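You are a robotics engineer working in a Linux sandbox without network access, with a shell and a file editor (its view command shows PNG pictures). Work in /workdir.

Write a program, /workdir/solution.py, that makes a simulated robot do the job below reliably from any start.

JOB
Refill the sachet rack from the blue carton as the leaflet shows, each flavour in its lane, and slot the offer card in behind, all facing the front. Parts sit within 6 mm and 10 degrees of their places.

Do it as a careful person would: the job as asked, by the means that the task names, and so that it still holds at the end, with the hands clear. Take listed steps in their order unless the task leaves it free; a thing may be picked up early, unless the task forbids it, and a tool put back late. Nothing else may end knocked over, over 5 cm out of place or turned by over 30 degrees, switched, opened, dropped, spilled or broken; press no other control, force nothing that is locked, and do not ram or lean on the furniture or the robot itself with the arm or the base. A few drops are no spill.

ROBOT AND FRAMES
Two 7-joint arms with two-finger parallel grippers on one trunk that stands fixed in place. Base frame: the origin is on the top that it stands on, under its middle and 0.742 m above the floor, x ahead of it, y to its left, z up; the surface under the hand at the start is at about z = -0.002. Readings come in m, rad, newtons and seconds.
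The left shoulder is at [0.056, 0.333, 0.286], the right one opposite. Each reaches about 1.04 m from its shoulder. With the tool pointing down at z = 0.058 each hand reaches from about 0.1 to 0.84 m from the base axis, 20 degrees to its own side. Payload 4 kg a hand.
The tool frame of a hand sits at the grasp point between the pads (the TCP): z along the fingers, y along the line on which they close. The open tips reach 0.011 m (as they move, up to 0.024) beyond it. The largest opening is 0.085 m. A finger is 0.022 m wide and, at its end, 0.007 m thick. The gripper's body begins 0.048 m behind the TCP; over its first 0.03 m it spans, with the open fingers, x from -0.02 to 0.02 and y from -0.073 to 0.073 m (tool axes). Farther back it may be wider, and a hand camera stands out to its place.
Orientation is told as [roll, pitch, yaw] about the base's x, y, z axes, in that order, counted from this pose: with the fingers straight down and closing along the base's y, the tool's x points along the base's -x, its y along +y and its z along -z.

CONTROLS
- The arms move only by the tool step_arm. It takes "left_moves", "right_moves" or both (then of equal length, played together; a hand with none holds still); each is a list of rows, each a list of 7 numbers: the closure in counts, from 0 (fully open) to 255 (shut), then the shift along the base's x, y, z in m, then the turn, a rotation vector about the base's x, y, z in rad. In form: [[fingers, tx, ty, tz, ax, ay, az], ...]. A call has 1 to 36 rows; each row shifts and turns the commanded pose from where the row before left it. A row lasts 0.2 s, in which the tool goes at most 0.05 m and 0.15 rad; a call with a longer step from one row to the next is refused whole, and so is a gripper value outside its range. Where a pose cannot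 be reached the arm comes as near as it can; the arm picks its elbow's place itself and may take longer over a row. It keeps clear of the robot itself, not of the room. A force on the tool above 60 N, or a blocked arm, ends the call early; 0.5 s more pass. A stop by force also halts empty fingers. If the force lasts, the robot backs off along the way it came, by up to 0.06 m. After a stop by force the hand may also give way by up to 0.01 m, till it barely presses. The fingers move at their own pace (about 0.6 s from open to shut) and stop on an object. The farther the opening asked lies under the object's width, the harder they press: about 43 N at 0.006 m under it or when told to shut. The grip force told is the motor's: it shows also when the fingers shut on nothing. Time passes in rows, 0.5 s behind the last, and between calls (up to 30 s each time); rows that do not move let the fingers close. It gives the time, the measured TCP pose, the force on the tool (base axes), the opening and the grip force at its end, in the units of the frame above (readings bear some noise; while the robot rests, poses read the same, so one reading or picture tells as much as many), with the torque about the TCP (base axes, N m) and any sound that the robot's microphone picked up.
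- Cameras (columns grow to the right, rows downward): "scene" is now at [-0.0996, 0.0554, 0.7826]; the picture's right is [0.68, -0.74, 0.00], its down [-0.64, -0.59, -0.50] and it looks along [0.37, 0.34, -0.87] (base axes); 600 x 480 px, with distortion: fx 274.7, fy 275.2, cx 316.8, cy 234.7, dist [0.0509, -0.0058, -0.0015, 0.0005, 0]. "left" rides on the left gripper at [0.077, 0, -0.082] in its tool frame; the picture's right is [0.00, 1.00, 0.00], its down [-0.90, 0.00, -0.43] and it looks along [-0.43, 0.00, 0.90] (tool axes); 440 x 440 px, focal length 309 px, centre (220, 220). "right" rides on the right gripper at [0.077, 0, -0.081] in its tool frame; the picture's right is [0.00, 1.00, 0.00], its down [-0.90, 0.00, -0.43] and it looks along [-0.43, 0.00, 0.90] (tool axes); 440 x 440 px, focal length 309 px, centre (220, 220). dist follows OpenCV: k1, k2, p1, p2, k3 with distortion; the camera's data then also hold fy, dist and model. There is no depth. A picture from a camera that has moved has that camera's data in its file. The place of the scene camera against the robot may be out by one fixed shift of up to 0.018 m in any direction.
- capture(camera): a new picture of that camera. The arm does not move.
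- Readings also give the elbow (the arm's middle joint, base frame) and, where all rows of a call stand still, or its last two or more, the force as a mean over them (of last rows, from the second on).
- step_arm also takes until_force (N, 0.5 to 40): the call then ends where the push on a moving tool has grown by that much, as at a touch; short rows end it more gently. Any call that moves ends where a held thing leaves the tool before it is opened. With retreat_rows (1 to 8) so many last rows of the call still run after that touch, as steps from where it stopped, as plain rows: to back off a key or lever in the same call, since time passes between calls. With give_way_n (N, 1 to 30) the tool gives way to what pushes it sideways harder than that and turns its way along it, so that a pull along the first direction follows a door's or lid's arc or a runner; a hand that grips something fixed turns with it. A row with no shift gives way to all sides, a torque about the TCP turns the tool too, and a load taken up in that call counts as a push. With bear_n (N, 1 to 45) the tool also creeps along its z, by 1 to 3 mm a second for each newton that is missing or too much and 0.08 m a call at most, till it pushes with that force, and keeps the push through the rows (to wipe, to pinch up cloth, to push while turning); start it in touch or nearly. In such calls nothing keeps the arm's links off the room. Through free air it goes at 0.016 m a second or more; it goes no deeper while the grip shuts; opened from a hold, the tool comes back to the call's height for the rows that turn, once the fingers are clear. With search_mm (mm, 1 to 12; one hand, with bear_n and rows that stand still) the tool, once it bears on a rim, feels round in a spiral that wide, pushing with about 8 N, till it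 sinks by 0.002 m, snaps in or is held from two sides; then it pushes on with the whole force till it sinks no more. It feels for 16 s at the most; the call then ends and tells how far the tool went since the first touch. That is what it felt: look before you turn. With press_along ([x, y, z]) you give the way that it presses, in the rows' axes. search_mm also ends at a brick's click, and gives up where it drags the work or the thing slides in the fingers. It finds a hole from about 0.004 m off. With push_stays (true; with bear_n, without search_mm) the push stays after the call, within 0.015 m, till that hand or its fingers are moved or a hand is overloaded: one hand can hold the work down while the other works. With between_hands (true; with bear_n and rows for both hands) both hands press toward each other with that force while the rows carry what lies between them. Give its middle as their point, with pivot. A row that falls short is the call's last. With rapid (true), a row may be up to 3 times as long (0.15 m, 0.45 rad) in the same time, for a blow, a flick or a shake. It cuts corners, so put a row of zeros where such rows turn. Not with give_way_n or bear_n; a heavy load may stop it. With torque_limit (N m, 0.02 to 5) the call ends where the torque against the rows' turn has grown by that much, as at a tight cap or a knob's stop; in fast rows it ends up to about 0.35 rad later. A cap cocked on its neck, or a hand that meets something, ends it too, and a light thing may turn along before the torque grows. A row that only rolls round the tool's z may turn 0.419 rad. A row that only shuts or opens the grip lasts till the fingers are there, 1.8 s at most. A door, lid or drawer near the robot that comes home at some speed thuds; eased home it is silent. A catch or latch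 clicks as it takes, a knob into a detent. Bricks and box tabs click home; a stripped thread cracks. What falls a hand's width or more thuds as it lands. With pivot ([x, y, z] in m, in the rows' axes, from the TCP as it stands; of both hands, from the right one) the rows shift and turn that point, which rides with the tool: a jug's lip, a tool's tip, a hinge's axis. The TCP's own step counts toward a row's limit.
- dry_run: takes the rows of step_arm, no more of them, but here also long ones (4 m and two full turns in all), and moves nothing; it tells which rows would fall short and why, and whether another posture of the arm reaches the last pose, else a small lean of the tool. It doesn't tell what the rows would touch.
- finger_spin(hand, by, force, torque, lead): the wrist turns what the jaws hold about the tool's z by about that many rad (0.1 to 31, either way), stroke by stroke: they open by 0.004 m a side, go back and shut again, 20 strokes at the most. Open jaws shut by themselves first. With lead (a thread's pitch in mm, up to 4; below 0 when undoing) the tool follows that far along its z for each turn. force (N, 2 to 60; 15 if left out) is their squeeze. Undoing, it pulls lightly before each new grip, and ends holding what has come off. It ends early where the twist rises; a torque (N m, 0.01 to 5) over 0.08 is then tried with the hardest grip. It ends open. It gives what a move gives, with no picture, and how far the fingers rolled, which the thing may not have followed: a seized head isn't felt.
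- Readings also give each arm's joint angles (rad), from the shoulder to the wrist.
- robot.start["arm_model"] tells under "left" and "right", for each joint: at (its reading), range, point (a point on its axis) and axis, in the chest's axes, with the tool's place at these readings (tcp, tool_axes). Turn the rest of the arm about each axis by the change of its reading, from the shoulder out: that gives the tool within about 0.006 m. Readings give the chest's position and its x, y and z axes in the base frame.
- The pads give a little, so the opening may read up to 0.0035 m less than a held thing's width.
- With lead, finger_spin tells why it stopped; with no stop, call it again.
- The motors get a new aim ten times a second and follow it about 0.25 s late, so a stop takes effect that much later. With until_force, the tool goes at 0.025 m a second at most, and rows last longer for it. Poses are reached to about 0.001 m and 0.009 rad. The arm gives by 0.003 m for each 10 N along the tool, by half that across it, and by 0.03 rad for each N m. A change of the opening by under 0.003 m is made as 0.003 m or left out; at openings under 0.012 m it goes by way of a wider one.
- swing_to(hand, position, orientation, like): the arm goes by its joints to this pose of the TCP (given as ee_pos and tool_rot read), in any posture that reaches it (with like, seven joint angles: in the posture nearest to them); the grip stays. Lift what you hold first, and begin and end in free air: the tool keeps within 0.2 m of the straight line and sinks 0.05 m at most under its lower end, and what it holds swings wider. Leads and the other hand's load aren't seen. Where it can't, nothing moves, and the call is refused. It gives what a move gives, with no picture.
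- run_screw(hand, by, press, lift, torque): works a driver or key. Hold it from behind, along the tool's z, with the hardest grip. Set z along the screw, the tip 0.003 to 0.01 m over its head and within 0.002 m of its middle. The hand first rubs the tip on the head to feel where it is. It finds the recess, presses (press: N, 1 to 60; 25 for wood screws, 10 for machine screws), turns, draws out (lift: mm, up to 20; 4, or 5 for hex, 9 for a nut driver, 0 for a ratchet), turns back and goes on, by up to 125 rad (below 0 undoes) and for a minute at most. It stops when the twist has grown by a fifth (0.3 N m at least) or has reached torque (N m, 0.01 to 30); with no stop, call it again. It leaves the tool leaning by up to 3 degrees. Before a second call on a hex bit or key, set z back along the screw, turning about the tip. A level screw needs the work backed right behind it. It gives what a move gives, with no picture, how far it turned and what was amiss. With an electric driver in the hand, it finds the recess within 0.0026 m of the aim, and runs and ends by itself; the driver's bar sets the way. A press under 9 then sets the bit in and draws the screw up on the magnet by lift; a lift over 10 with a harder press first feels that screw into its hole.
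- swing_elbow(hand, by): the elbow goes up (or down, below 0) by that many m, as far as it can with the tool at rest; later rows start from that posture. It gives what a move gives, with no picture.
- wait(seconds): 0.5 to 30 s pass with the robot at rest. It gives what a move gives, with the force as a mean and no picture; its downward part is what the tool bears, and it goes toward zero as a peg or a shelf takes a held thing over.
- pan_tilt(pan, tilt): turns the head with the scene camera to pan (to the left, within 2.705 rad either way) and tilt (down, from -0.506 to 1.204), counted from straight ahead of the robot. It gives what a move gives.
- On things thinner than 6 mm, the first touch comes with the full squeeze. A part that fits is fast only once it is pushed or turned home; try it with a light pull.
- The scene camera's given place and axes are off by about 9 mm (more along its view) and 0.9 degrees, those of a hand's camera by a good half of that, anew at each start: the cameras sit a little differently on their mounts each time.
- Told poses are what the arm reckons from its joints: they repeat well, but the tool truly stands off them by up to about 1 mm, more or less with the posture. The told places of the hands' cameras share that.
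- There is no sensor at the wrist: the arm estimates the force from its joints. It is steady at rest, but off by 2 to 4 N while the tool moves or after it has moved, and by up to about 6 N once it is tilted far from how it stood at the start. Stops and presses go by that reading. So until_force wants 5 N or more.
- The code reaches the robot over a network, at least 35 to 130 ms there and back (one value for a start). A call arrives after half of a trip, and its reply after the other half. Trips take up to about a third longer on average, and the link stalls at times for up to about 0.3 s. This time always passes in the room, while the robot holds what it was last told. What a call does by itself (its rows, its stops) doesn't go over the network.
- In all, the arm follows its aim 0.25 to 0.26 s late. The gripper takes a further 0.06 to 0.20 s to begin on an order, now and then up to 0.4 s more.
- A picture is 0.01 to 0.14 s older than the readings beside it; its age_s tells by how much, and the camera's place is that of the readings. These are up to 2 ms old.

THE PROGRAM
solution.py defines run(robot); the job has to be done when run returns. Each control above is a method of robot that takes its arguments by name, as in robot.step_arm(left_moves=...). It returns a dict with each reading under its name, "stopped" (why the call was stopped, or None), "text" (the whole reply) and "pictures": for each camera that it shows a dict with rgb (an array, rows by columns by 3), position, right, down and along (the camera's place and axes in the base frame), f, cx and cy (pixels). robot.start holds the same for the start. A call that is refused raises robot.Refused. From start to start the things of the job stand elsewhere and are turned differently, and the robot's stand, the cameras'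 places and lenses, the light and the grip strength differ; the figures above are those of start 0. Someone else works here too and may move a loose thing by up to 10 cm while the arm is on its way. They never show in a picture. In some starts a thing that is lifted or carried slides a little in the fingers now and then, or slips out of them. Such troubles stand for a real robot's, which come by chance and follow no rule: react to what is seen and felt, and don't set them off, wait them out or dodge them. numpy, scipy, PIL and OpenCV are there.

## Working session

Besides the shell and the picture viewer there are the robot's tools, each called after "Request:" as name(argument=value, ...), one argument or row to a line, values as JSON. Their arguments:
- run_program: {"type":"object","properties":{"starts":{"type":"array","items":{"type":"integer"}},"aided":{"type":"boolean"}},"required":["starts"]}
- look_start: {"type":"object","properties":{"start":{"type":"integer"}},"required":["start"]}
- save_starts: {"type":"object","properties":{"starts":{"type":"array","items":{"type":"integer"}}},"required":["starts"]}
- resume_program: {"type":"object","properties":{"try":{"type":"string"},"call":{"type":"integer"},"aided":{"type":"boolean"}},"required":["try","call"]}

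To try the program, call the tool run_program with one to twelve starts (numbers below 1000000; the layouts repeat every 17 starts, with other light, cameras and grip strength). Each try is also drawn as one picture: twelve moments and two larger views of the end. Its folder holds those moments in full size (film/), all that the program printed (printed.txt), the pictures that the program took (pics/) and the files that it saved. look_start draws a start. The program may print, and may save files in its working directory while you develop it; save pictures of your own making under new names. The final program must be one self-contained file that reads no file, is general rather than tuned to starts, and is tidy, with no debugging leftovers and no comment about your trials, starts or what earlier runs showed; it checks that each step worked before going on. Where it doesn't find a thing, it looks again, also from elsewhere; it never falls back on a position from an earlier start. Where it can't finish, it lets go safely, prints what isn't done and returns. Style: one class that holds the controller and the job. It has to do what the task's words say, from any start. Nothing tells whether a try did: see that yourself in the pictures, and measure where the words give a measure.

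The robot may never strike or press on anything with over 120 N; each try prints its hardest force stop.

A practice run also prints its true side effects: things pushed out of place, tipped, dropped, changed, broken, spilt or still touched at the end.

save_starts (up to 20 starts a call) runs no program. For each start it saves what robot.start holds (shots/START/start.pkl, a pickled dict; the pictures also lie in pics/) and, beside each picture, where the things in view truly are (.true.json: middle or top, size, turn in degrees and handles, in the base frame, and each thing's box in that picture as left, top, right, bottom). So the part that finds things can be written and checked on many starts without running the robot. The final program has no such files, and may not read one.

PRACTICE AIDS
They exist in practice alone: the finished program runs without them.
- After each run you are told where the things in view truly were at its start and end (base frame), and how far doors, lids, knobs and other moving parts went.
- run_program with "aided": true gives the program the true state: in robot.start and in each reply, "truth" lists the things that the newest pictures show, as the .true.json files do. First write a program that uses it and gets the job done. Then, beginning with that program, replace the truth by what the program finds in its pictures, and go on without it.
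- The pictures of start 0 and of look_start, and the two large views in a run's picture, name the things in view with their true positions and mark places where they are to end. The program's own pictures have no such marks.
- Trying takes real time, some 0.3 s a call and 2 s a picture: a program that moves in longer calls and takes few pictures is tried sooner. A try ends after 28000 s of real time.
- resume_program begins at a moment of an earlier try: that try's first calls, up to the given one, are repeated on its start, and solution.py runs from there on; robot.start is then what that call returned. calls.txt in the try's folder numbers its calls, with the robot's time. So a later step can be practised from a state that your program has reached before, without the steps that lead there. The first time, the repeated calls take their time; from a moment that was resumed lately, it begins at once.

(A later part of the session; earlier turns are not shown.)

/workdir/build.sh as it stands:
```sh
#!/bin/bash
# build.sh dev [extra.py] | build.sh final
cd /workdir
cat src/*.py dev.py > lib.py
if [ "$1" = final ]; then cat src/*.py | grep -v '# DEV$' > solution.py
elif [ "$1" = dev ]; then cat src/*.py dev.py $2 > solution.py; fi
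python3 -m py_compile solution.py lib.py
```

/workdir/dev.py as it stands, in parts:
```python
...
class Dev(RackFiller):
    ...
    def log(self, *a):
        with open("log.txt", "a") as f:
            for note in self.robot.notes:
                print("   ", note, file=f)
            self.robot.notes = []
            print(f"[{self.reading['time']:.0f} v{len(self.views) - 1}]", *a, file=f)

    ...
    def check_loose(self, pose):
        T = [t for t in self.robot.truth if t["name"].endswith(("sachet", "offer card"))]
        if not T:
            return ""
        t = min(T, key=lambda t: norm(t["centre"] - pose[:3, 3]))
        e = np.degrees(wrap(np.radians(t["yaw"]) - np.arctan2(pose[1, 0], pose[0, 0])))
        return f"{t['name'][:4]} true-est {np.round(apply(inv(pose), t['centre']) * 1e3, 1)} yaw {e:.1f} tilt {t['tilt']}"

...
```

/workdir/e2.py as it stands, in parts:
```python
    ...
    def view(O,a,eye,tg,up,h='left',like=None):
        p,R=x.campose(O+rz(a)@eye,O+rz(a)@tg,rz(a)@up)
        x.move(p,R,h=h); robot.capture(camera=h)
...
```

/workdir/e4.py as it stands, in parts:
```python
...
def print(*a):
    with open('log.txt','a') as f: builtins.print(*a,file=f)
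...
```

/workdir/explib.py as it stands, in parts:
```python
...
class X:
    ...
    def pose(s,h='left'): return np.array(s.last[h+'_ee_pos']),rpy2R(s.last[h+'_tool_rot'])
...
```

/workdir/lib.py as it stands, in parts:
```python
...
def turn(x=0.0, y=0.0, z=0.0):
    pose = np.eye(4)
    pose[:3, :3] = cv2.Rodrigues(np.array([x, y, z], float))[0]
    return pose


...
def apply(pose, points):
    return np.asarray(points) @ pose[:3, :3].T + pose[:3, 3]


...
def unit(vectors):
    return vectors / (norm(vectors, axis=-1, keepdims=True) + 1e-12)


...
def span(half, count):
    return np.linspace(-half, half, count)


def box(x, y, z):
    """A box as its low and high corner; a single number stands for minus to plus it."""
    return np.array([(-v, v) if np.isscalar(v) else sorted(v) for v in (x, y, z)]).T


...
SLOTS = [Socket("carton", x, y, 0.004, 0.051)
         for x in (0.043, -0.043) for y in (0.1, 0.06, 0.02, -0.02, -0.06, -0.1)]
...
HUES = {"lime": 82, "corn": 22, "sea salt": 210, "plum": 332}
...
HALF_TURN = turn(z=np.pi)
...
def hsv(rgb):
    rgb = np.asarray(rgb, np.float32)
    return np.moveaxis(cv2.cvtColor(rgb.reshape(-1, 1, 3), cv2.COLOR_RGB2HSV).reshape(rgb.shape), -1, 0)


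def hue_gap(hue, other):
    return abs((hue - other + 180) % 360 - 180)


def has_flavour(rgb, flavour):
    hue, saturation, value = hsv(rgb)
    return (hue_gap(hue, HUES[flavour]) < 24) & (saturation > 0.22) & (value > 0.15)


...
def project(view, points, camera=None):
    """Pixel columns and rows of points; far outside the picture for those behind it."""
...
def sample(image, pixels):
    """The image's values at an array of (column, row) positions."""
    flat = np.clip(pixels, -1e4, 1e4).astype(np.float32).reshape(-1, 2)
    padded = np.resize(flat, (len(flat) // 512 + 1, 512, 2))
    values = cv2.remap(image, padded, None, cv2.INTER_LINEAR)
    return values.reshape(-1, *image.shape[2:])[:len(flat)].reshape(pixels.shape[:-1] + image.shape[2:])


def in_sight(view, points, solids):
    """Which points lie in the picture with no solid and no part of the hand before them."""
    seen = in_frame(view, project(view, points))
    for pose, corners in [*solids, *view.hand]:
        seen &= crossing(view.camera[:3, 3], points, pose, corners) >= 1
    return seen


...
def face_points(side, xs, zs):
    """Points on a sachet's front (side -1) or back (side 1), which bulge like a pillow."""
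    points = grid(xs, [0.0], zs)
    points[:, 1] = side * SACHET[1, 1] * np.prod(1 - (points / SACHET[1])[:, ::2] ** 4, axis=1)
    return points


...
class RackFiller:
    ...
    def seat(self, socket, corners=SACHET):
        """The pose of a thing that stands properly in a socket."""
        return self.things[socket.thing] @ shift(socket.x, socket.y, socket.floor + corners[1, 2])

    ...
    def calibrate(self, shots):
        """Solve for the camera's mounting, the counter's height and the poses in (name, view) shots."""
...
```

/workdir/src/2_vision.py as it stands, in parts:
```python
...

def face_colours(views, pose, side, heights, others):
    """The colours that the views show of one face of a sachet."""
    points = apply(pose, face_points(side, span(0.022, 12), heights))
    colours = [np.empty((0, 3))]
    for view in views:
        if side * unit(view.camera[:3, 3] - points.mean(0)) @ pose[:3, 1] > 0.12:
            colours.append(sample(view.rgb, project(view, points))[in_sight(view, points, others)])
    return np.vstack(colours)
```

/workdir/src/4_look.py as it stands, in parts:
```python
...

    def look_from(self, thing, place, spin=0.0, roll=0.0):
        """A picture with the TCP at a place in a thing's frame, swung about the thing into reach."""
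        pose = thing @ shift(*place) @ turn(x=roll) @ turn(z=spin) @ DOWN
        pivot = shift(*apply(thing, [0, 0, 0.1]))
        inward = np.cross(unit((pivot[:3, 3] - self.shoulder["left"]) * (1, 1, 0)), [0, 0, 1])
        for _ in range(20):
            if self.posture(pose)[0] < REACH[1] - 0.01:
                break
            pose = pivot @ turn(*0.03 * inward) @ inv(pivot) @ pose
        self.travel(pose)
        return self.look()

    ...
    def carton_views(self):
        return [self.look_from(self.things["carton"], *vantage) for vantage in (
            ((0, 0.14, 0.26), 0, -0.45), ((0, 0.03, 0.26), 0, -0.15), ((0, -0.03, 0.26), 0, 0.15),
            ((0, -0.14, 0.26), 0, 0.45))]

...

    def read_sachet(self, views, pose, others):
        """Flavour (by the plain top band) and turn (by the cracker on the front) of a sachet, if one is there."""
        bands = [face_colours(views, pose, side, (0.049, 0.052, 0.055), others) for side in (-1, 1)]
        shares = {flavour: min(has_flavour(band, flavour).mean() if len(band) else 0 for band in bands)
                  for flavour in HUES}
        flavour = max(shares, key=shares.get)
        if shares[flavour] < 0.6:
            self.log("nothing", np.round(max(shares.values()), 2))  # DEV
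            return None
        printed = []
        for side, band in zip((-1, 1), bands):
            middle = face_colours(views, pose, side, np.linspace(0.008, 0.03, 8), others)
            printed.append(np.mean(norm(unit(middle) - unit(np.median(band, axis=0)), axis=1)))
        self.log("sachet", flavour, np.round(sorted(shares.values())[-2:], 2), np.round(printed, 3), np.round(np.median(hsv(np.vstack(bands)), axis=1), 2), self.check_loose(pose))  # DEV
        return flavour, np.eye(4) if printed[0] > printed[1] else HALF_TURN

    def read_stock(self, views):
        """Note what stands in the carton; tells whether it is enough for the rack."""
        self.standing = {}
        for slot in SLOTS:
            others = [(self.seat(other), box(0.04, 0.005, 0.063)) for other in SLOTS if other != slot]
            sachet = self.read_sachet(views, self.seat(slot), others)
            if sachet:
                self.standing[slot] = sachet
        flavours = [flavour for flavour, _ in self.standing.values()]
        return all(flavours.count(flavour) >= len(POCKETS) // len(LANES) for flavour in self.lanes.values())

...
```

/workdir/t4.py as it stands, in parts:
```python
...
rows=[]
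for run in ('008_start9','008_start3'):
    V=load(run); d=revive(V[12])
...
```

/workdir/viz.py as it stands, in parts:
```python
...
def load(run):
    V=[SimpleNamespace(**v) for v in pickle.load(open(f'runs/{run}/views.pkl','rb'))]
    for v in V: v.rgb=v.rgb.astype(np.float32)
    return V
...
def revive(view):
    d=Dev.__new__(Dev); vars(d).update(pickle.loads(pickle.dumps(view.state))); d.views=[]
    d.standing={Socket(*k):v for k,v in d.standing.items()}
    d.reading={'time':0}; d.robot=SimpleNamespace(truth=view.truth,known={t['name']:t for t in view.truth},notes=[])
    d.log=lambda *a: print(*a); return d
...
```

View /workdir/v/a.png

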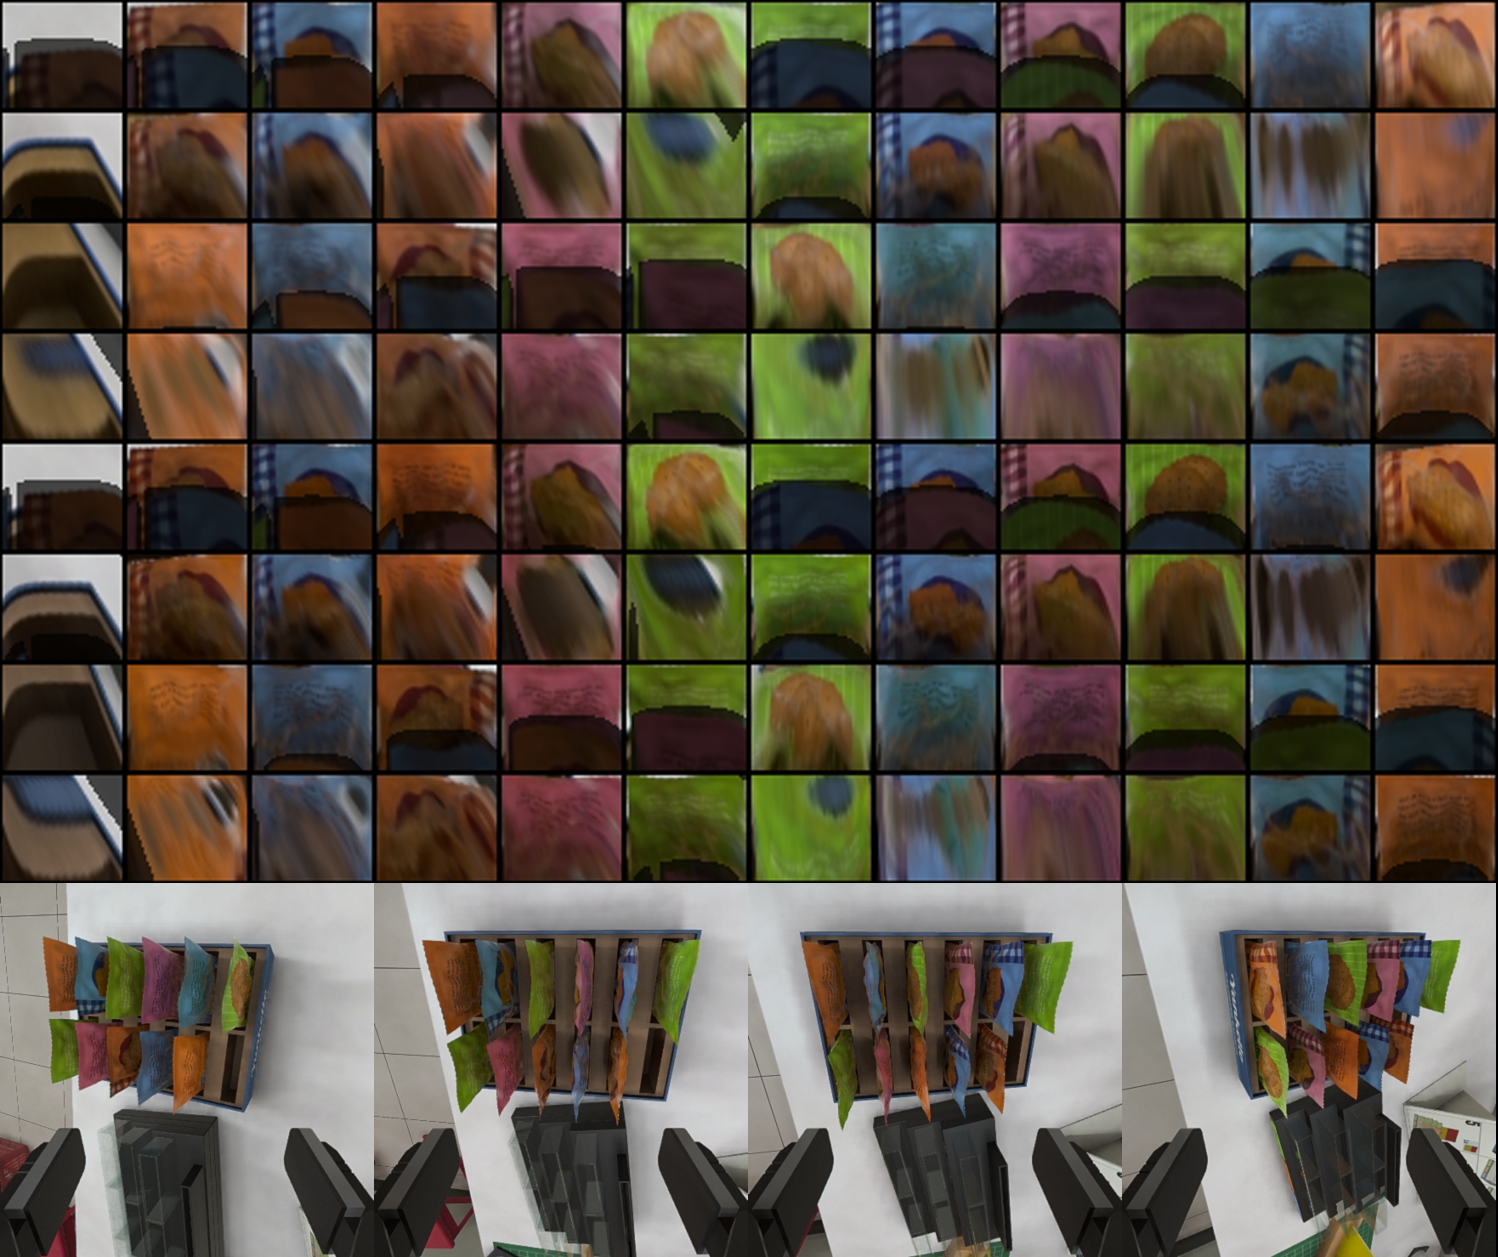

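```bash
cd /workdir && cat > t5.py <<'EOF'
from viz import *
import sys
def feats(d,views):
    for slot in SLOTS:
        others=[(d.seat(o),box(.04,.005,.063)) for o in SLOTS if o!=slot]; pose=d.seat(slot)
        out=[];sh=[]
        for side in (-1,1):
            P=apply(pose,face_points(side,span(.032,24),np.linspace(.024,.055,12))); f=[]
            for v in views:
                if side*unit(v.camera[:3,3]-P.mean(0))@pose[:3,1]<.25: continue
                c=sample(v.rgb,project(v,P))[in_sight(v,P,others)]
                L=np.log(c+.03); b=L.mean(1,keepdims=True); ch=L-b
                h=hsv(c)[0]; 
                f.append([norm(ch-np.median(ch,0),axis=1).mean(),abs(b-np.median(b)).mean(),np.std(ch[:,0]-ch[:,1]), np.minimum(hue_gap(h,np.median((h+60)%360)-60),40).mean()/100])
                sh.append([has_flavour(c,fl).mean() for fl in HUES])
            out.append(np.mean(f,0))
        print(d.check_loose(pose)[:4],'F' if '179' in d.check_loose(pose) or '180' in d.check_loose(pose) else ' ',np.round(out[0]/out[1],1),np.round(np.min(sh,0),2))
for run in ('008_start9','008_start3'):
    V=load(run); d=revive(V[12])
    d.calibrate([('carton',v) for v in V[5:9]]+[('rack',v) for v in V[9:13]])
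    d.robot.truth=V[6].truth
    feats(d,V[5:9])
EOF
python3 t5.py
```

```text
snaps [0.89, 0.0, 0.0, 0.98, 0.69, 0.92, 0.94, 0.94]
calibrated [ 0.5 -0.2  0.8  1.  -0.7 -0.2 -0.3] [0.88 1.   1.   0.98 0.7  0.95 0.72 0.93] err [-0.3  0.3 -1.1] yaw 0.07 err [-1.1 -0.  -1.1] yaw -0.16
corn   [0.5 0.4 0.5 2.2] [0. 0. 0. 0.]
corn   [1.1 1.9 2.9 4. ] [0.   0.94 0.   0.  ]
sea    [5.5 2.  4.4 3.3] [0.  0.  0.7 0. ]
corn F [0.8 0.7 0.5 0.4] [0.   0.97 0.   0.  ]
plum   [6.3 2.5 1.4 8.1] [0.   0.01 0.   0.51]
lime   [nan nan nan nan] [0.98 0.   0.   0.  ]
lime F [0.7 1.7 0.2 0.1] [0.37 0.   0.   0.  ]
sea    [3.9 2.1 3.4 2. ] [0.   0.   0.57 0.  ]
plum   [7.9 2.2 2.9 4.4] [0.   0.   0.   0.67]
lime   [1.6 1.4 5.8 6. ] [0.41 0.   0.   0.  ]
sea  F [0.2 0.5 0.3 0.2] [0.   0.   0.52 0.  ]
corn   [1.5 1.  2.4 3.3] [0. 1. 0. 0.]
snaps [0.79, 0.0, 0.0, 1.0, 0.73, 1.0, 1.0, 0.91]
calibrated [ 0.2 -0.5  1.3 -0.8  0.7  0.1 -0.7] [0.76 1.   0.98 1.   0.74 1.   0.75 0.9 ] err [ 0.   0.2 -0.6] yaw -0.33 err [-0.   0.2 -0.6] yaw 0.05
corn   [nan nan nan nan] [0. 0. 0. 0.]
corn   [1.  1.4 2.9 5.4] [0.   0.98 0.   0.  ]
sea    [5.4 2.3 3.7 2.2] [0.   0.   0.67 0.  ]
corn F [0.9 0.9 0.4 0.3] [0. 1. 0. 0.]
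plum   [6.9 2.7 1.6 6.8] [0.   0.01 0.   0.41]
lime   [1.1 0.8 4.1 4.9] [0.33 0.   0.   0.  ]
lime F [nan nan nan nan] [1. 0. 0. 0.]
sea    [3.3 2.1 2.9 1.4] [0.   0.   0.53 0.  ]
plum   [7.8 2.4 2.3 4.6] [0.   0.   0.   0.65]
lime   [1.3 1.2 4.7 4.7] [0.39 0.   0.   0.  ]
sea  F [0.2 0.5 0.3 0.2] [0.   0.   0.49 0.  ]
corn   [1.3 1.1 2.5 3.9] [0. 1. 0. 0.]
numpy/_core/fromnumeric.py:3860: RuntimeWarning: Mean of empty slice.
  return _methods._mean(a, axis=axis, dtype=dtype,
numpy/_core/_methods.py:144: RuntimeWarning: invalid value encountered in scalar divide
  ret = ret.dtype.type(ret / rcount)
```

```bash
cd /workdir && python3 - <<'EOF'
p='src/4_look.py'; s=open(p).read()
a=s.index('    def read_sachet'); b=s.index('    def read_stock')
s=s[:a]+s[b:]
s=s.replace('''            sachet = self.read_sachet(views, self.seat(slot), others)
            if sachet:
                self.standing[slot] = sachet
''','''            front, back = (face_colours(views, self.seat(slot), side, others) for side in (-1, 1))
            if not (front and back):
                continue
            share, flavour = max((min(has_flavour(seen, flavour).mean() for seen in front + back), flavour)
                                 for flavour in HUES)
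            self.log("sachet", flavour, round(share, 2), round(print_contrast(front), 2), round(print_contrast(back), 2), self.check_loose(self.seat(slot)))  # DEV
            if share > 0.18:
                self.standing[slot] = (flavour, np.eye(4) if print_contrast(front) > print_contrast(back) else HALF_TURN)
''')
s=s.replace('''((0, 0.14, 0.26), 0, -0.45), ((0, 0.03, 0.26), 0, -0.15), ((0, -0.03, 0.26), 0, 0.15),
            ((0, -0.14, 0.26), 0, 0.45))]''','''((0.04, 0.17, 0.26), 0, -0.45, 0.2), ((0, 0.1, 0.27), 0, -0.3),
            ((0, -0.1, 0.27), 0, 0.3), ((0.04, -0.17, 0.26), 0, 0.45, 0.2))]''')
s=s.replace("spin=0.0, roll=0.0):","spin=0.0, roll=0.0, pitch=0.0):").replace("turn(x=roll) @ turn(z=spin)","turn(x=roll) @ turn(y=pitch) @ turn(z=spin)")
open(p,'w').write(s)
p='src/2_vision.py'; s=open(p).read()
a=s.index('def face_colours')
s=s[:a]+'''def face_colours(views, pose, side, others):
    """For each view that shows enough of it, the colours on the upper part of a sachet's face."""
    points = apply(pose, face_points(side, span(0.032, 24), np.linspace(0.024, 0.055, 12)))
    colours = [sample(view.rgb, project(view, points))[in_sight(view, points, others)] for view in views
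               if side * unit(view.camera[:3, 3] - points.mean(0)) @ pose[:3, 1] > 0.25]
    return [seen for seen in colours if len(seen) > 50]


def print_contrast(colours):
    """High on a sachet's front, which pictures a cracker, and low on its plain back."""
    return np.mean([np.log((seen[:, 0] + 0.03) / (seen[:, 1] + 0.03)).std() for seen in colours])


'''
open(p,'w').write(s)
EOF
./build.sh dev
```

```text
(no output)
```

Request:
run_program(
  starts=[3,9],
  aided=true,
)

```text
start 3: the program ran to its end; ended at 324 s after 184 calls; force stops 0; side effects: none; picture: runs/009_start3/film.png
truly, at the start (base frame, m): sachet rack middle [0.437, 0.376, 0.055], turned -138.0 degrees; corn cracker sachet middle [0.642, 0.647, 0.06], turned -148.0 degrees; lime biscuit sachet middle [0.569, 0.601, 0.06], turned -148.0 degrees; sea salt cracker sachet middle [0.663, 0.613, 0.06], turned 32.0 degrees; lime biscuit sachet middle [0.684, 0.58, 0.06], turned -148.0 degrees; corn cracker sachet middle [0.612, 0.534, 0.06], turned 32.0 degrees; sea salt cracker sachet middle [0.633, 0.5, 0.06], turned -148.0 degrees; sea salt cracker sachet middle [0.727, 0.512, 0.06], turned -148.0 degrees; corn cracker sachet middle [0.655, 0.466, 0.06], turned -148.0 degrees; lime biscuit sachet middle [0.749, 0.478, 0.06], turned 32.0 degrees; offer card middle [0.188, 0.182, 0.1], turned -168.0 degrees; sachet rack leaflet middle [0.521, 0.016, 0.127], turned -128.0 degrees; plum cracker sachet middle [0.59, 0.567, 0.06], turned -148.0 degrees; card holder middle [0.187, 0.184, 0.009], turned -168.0 degrees; blue refill carton middle [0.659, 0.54, 0.025], turned -148.0 degrees; plum cracker sachet middle [0.706, 0.546, 0.06], turned -148.0 degrees
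truly, at the end (base frame, m): sachet rack middle [0.437, 0.376, 0.055], turned -138.0 degrees; corn cracker sachet middle [0.398, 0.419, 0.086], turned -138.0 degrees; lime biscuit sachet middle [0.493, 0.445, 0.106], turned -138.0 degrees; sea salt cracker sachet middle [0.395, 0.293, 0.126], turned -138.0 degrees; lime biscuit sachet middle [0.463, 0.478, 0.086], turned -138.0 degrees; corn cracker sachet middle [0.458, 0.352, 0.126], turned -138.0 degrees; sea salt cracker sachet middle [0.364, 0.328, 0.106], turned -138.0 degrees; sea salt cracker sachet middle [0.333, 0.362, 0.086], turned -138.0 degrees; corn cracker sachet middle [0.427, 0.386, 0.106], turned -138.0 degrees; lime biscuit sachet middle [0.524, 0.41, 0.126], turned -138.0 degrees; offer card middle [0.487, 0.321, 0.164], turned -138.0 degrees; plum cracker sachet middle [0.59, 0.567, 0.06], turned -148.0 degrees; blue refill carton middle [0.659, 0.54, 0.025], turned -148.0 degrees; plum cracker sachet middle [0.706, 0.546, 0.06], turned -148.0 degrees

start 9: the program ran to its end; ended at 333 s after 187 calls; force stops 0; side effects: none; picture: runs/009_start9/film.png
truly, at the start (base frame, m): sachet rack middle [0.267, 0.464, 0.059], turned -133.0 degrees; corn cracker sachet middle [0.369, 0.791, 0.063], turned -126.0 degrees; lime biscuit sachet middle [0.318, 0.721, 0.063], turned -126.0 degrees; sea salt cracker sachet middle [0.401, 0.767, 0.063], turned 54.0 degrees; lime biscuit sachet middle [0.433, 0.743, 0.063], turned -126.0 degrees; corn cracker sachet middle [0.382, 0.674, 0.063], turned 54.0 degrees; sea salt cracker sachet middle [0.415, 0.65, 0.063], turned -126.0 degrees; sea salt cracker sachet middle [0.498, 0.696, 0.063], turned -126.0 degrees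; corn cracker sachet middle [0.447, 0.627, 0.063], turned -126.0 degrees; lime biscuit sachet middle [0.53, 0.672, 0.063], turned 54.0 degrees; offer card middle [0.116, 0.233, 0.104], turned -124.0 degrees; plum cracker sachet middle [0.35, 0.698, 0.063], turned -126.0 degrees; sachet rack leaflet middle [0.575, 0.245, 0.13], turned -128.0 degrees; plum cracker sachet middle [0.466, 0.72, 0.063], turned -126.0 degrees; blue refill carton middle [0.424, 0.697, 0.029], turned -126.0 degrees
truly, at the end (base frame, m): sachet rack middle [0.267, 0.464, 0.059], turned -133.0 degrees; corn cracker sachet middle [0.224, 0.503, 0.089], turned -133.0 degrees; lime biscuit sachet middle [0.316, 0.536, 0.109], turned -133.0 degrees; sea salt cracker sachet middle [0.234, 0.379, 0.129], turned -133.0 degrees; lime biscuit sachet middle [0.284, 0.567, 0.089], turned -133.0 degrees; corn cracker sachet middle [0.292, 0.441, 0.129], turned -133.0 degrees; sea salt cracker sachet middle [0.199, 0.408, 0.109], turned -133.0 degrees; sea salt cracker sachet middle [0.164, 0.439, 0.089], turned -133.0 degrees; corn cracker sachet middle [0.257, 0.472, 0.109], turned -133.0 degrees; lime biscuit sachet middle [0.352, 0.506, 0.129], turned -133.0 degrees; offer card middle [0.321, 0.413, 0.168], turned -133.0 degrees; plum cracker sachet middle [0.35, 0.698, 0.063], turned -126.0 degrees; blue refill carton middle [0.424, 0.697, 0.029], turned -126.0 degrees; plum cracker sachet middle [0.465, 0.72, 0.063], turned -126.0 degrees; card holder middle [0.114, 0.234, 0.013], turned -124.0 degrees
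```

```bash
cd /workdir && cut -c1-150 runs/009_start9/log.txt | awk '(NR>7 && NR<36) || NR>76'; echo; cut -c1-150 runs/009_start3/log.txt | grep -v -e sachet -e above -e pinch -e placed| tail -40
```

```text
[39 v12] lanes ('lime', 'corn', 'sea salt') [1. 1. 1.]
[39 v12] sachet sea salt 0.0 0.02 0.1 corn true-est [  0.9 -39.9   1. ] yaw 0.4 tilt 0
[39 v12] sachet corn 0.97 0.1 0.03 corn true-est [0.9 0.1 1. ] yaw 0.4 tilt 0
[39 v12] sachet sea salt 0.41 0.3 0.1 sea  true-est [1.4 0.7 1. ] yaw 0.4 tilt 0
[39 v12] sachet corn 0.97 0.07 0.12 corn true-est [ 1.6 -0.1  1. ] yaw -179.6 tilt 0
[39 v12] sachet plum 0.61 0.06 0.03 plum true-est [ 1.3 -0.1  1. ] yaw 0.4 tilt 0
[39 v12] sachet lime 0.39 0.23 0.04 lime true-est [1.8 0.5 1. ] yaw 0.4 tilt 0
[39 v12] sachet lime 0.38 0.03 0.23 lime true-est [1.4 0.2 1. ] yaw -179.6 tilt 0
[39 v12] sachet sea salt 0.61 0.25 0.05 sea  true-est [1.1 0.2 1. ] yaw 0.4 tilt 0
[39 v12] sachet plum 0.57 0.07 0.04 plum true-est [0.8 0.2 1. ] yaw 0.4 tilt 0
[39 v12] sachet lime 0.36 0.26 0.05 lime true-est [ 1.8 -0.   1. ] yaw 0.4 tilt 0
[39 v12] sachet sea salt 0.63 0.06 0.23 sea  true-est [1.5 0.  1. ] yaw -179.6 tilt 0
[39 v12] sachet corn 1.0 0.09 0.03 corn true-est [1.2 0.  1. ] yaw 0.4 tilt 0
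[39 v12] grip 0.0 [1. 0.]
[46 v13] track carton 0.93 14.4 [0.4 0.6 0. ] err [-0.8  0.5 -1.5] yaw -0.31
[52 v13] pinch 0.0132 8.8 sea  true-est [-1.5  0.2  0.5] yaw 0.2 tilt 0
[63 v14] track rack 0.72 12.8 [-0.9  0.   0. ] err [-1.2  0.3 -1.5] yaw -0.33
[64 v14] above sea  true-est [-0.6 -0.1  0.8] yaw 0.1 tilt 0
    STOP stopped in row 17 (left hand): the force on the tool changed F [-1.6, -0.9, 0.4]
[68 v14] short [-0.     0.    -0.002] [-0.01  0.   -0.  ] [-0.852, -0.105, -0.522, 2.447, -0.068, 0.784, 2.704] 
[68 v14] lower 0 0 0.0004 sea  true-est [-0.7  0.2  0.6] yaw 0.1 tilt 0
[71 v15] placed sea  true-est [-1.5  0.5  1. ] yaw 0.2 tilt 0
[71 v15] grip 0.0 [1. 0.]
[78 v16] track carton 0.96 9.8 [0.7 0.9 0. ] err [-0.5  0.8 -1.5] yaw -0.34
[84 v16] pinch 0.0132 9.6 corn true-est [-1.4  0.6  0.9] yaw 0.5 tilt 1
[95 v17] track rack 0.99 7.0 [0.1 0.  0. ] err [-0.1  0.3 -1.5] yaw -0.25
[96 v17] above corn true-est [-1.4  0.3  1.6] yaw 0.1 tilt 1
    STOP stopped in row 17 (left hand): the force on the tool changed F [-1.2, 0.6, 0.7]
[226 v33] pinch 0.0137 8.7 sea  true-est [ 1.6 -0.3 -0.1] yaw 0.3 tilt 0
[232 v34] track rack 1.0 3.2 [-0.7 -0.   0. ] err [-1.   0.3 -1.5] yaw -0.21
[234 v34] above sea  true-est [1.3 0.5 0.6] yaw 0.0 tilt 0
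    STOP stopped in row 17 (left hand): the force on the tool changed F [-1.0, 0.8, -0.4]
[238 v34] short [ 0.     0.    -0.003] [ 0. -0. -0.] [-1.557, 0.192, -0.833, 2.454, 0.183, 0.749, -0.246] 
[238 v34] lower 0 0 0.0007 sea  true-est [ 1.3 -0.5  0.3] yaw 0.1 tilt 0
[241 v35] placed sea  true-est [ 2.  -0.3  1. ] yaw 0.2 tilt 0
[241 v35] grip 0.0 [-1.  0.]
[245 v36] track carton 0.99 35.6 [0.2 0.2 0. ] err [-1.   0.2 -1.5] yaw -0.31
[251 v36] pinch 0.0132 8.9 corn true-est [1.2 0.2 1.1] yaw -0.5 tilt 0
[256 v37] track rack 1.0 0.2 [ 0.  -0.1  0. ] err [-0.3  0.2 -1.5] yaw -0.17
[258 v37] above corn true-est [1.1 0.1 1.1] yaw 0.1 tilt 0
[262 v37] lower 0 0 -0.0003 corn true-est [ 0.8 -0.   1.3] yaw 0.1 tilt 0
[265 v38] placed corn true-est [ 1.3 -0.4  1. ] yaw 0.2 tilt 0
[265 v38] grip 0.0 [-1.  0.]
[268 v39] track carton 0.91 47.1 [0.2 0.3 0. ] err [-1.   0.3 -1.5] yaw -0.38
[274 v39] pinch 0.0132 8.9 lime true-est [ 1.7 -0.   0.7] yaw 0.4 tilt 0
[280 v40] track rack 0.52 11.8 [ 2.3 -1.   0. ] err [ 2.1 -0.6 -1.5] yaw -0.61
[281 v40] above lime true-est [1.5 0.4 0.5] yaw 0.2 tilt 0
    STOP stopped in row 17 (left hand): the force on the tool changed F [0.8, 1.0, 0.7]
[285 v40] short [-0.001 -0.001 -0.002] [0. 0. 0.] [-1.379, 0.412, -0.723, 2.133, 0.403, 0.73, -0.424] 
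[285 v40] lower 0 0 0.0001 lime true-est [ 1.5 -0.   0.9] yaw 0.2 tilt 0
[288 v41] placed lime true-est [ 0.5 -0.4  1. ] yaw 0.2 tilt 0
[298 v43] spot holder 1.0 err [ 1.   0.6 -0.1] yaw 0.10
[300 v44] spot holder 1.0 err [1.1 1.7 1.4] yaw 0.14
[307 v46] short [-0.01   0.025  0.   ] [-0.04 -0.06  0.  ] [-0.569, -0.888, -0.351, 2.239, -0.337, 1.703, -0.698] []
[307 v47] holder err [-0.8 -0.9 -1.5] yaw -0.06
[307 v47] card offe true-est [ 0.7 -0.3  0. ] yaw 0.1 tilt 1 [array([ 0.68, 35.99]), array([ 0.83, 16.23]), array([0.84, 6.78])]
[307 v47] grip 0.3 [-0.96 -0.3 ]
[315 v48] pinch 0.0027 16.6 offe true-est [ 0.8 -0.5  0.6] yaw 0.2 tilt 1
[320 v49] track rack 1.0 2.0 [-0.5 -0.5  0. ] err [-0.8 -0.2 -1.5] yaw -0.24
[321 v49] above offe true-est [ 1.5 -0.3 -0.5] yaw 0.2 tilt 0
[325 v49] lower 0 0 0.0008 offe true-est [ 1.8 -0.2  0.7] yaw 0.0 tilt 0
[328 v50] placed offe true-est [ 0.5 -0.   1.5] yaw 0.2 tilt 0
[333 v51] END cpu 8.7

[135 v22] grip 0.0 [-1.  0.]
[140 v23] track carton 0.98 17.7 [0.2 0.3 0. ] err [0.5 0.8 0.3] yaw 0.42
[151 v24] track rack 1.0 7.9 [-0.4 -0.3  0. ] err [-0.5 -0.3  0.3] yaw 0.05
[156 v24] lower 0 0 -0.0002 sea  true-est [-0.6 -0.9  0.4] yaw -0.3 tilt 0
[159 v25] grip 0.0 [-1.  0.]
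[162 v26] track carton 1.0 23.3 [ 0.5 -0.   0. ] err [0.7 0.5 0.3] yaw 0.46
[174 v27] track rack 1.0 5.4 [-0.2  0.   0. ] err [-0.3  0.   0.3] yaw 0.06
[179 v27] lower 0 0 -0.0001 corn true-est [ 0.  -0.   0.3] yaw -0.1 tilt 0
[182 v28] grip 0.0 [-1.  0.]
[185 v29] track carton 1.0 23.6 [ 0.  -0.5  0. ] err [0.3 0.  0.3] yaw 0.48
[196 v30] track rack 0.96 39.6 [0.4 0.2 0. ] err [0.3 0.2 0.3] yaw 0.13
[201 v30] lower 0 0 0.0005 lime true-est [ 0.6 -0.2 -0.3] yaw -0.1 tilt 0
[209 v32] grip 0.12 [-0.99 -0.12]
[213 v33] track carton 0.82 23.9 [0.3 0.  0. ] err [0.6 0.5 0.3] yaw 0.40
[226 v34] track rack 1.0 1.1 [-0.1 -0.4  0. ] err [-0.1 -0.4  0.3] yaw 0.11
    STOP stopped in row 17 (left hand): the force on the tool changed F [0.0, 0.2, 1.9]
[231 v34] short [ 0.    -0.001 -0.002] [0. 0. 0.] [-0.075, 0.173, -0.052, 2.393, 0.18, 0.489, -0.864] 
[231 v34] lower 0 0 -0.0004 sea  true-est [ 0.1 -0.3  0.5] yaw -0.0 tilt 0
[234 v35] grip 0.06 [-1.   -0.06]
[238 v36] track carton 0.99 23.2 [ 0. -0.  0.] err [0.3 0.5 0.3] yaw 0.52
[250 v37] track rack 1.0 8.3 [-0.2  0.1  0. ] err [-0.2  0.1  0.3] yaw 0.09
    STOP stopped in row 17 (left hand): the force on the tool changed F [1.1, -1.0, 0.2]
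[256 v37] short [ 0.     0.    -0.003] [-0.  0.  0.] [-0.166, 0.323, 0.082, 2.142, 0.005, 0.623, -0.492] 
[256 v37] lower 0 0 0.0011 corn true-est [ 0.5 -0.6 -1. ] yaw 0.1 tilt 0
[258 v38] grip 0.06 [-1.   -0.06]
[262 v39] track carton 0.92 44.8 [-0.2  0.1  0. ] err [0.  0.6 0.3] yaw 0.47
[273 v40] track rack 0.85 13.6 [0.6 0.9 0. ] err [0.6 0.9 0.3] yaw 0.45
    STOP stopped in row 17 (left hand): the force on the tool changed F [0.4, -0.1, 1.7]
[279 v40] short [-0.001 -0.001 -0.002] [-0. -0.  0.] [-0.248, 0.466, 0.12, 1.895, -0.045, 0.728, -0.346] 
[279 v40] lower 0 0 0.0002 lime true-est [ 0.3 -0.3 -0.1] yaw -0.0 tilt 0
[290 v43] spot holder 1.0 err [-0.4 -0.4  2.1] yaw -0.31
[292 v44] spot holder 1.0 err [-0.1  1.2  2.4] yaw -0.16
[299 v47] holder err [-0.1 -0.7  0.3] yaw -0.30
[299 v47] card offe true-est [-0.3  0.5 -1.3] yaw 0.2 tilt 1 [array([ 0.84, 44.48]), array([ 0.94, 28.81]), array([ 0.92, 28.52])]
[299 v47] grip 0.0 [-1.  0.]
[312 v49] track rack 0.1 0.8 [ 0.1 -0.1  0. ] err [ 0.  -0.1  0.3] yaw 0.10
    STOP stopped in row 16 (left hand): the force on the tool changed F [0.1, 0.6, 0.6]
[317 v49] short [-0.001  0.001 -0.003] [-0.  0.  0.] [0.005, 0.337, -0.021, 1.646, 0.009, 1.159, -0.763] 
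[317 v49] lower 0 0 0.001 offe true-est [ 0.4  0.1 -1.3] yaw 0.0 tilt 0
[324 v51] END cpu 8.1
```

```bash
cd /workdir && python3 viz.py 009_start3 "[13,14,15,22,29,30,31,32,39,40,41,42,45,46,48,49,50,51]" 6 0.62 x
```

```text
(no output)
```

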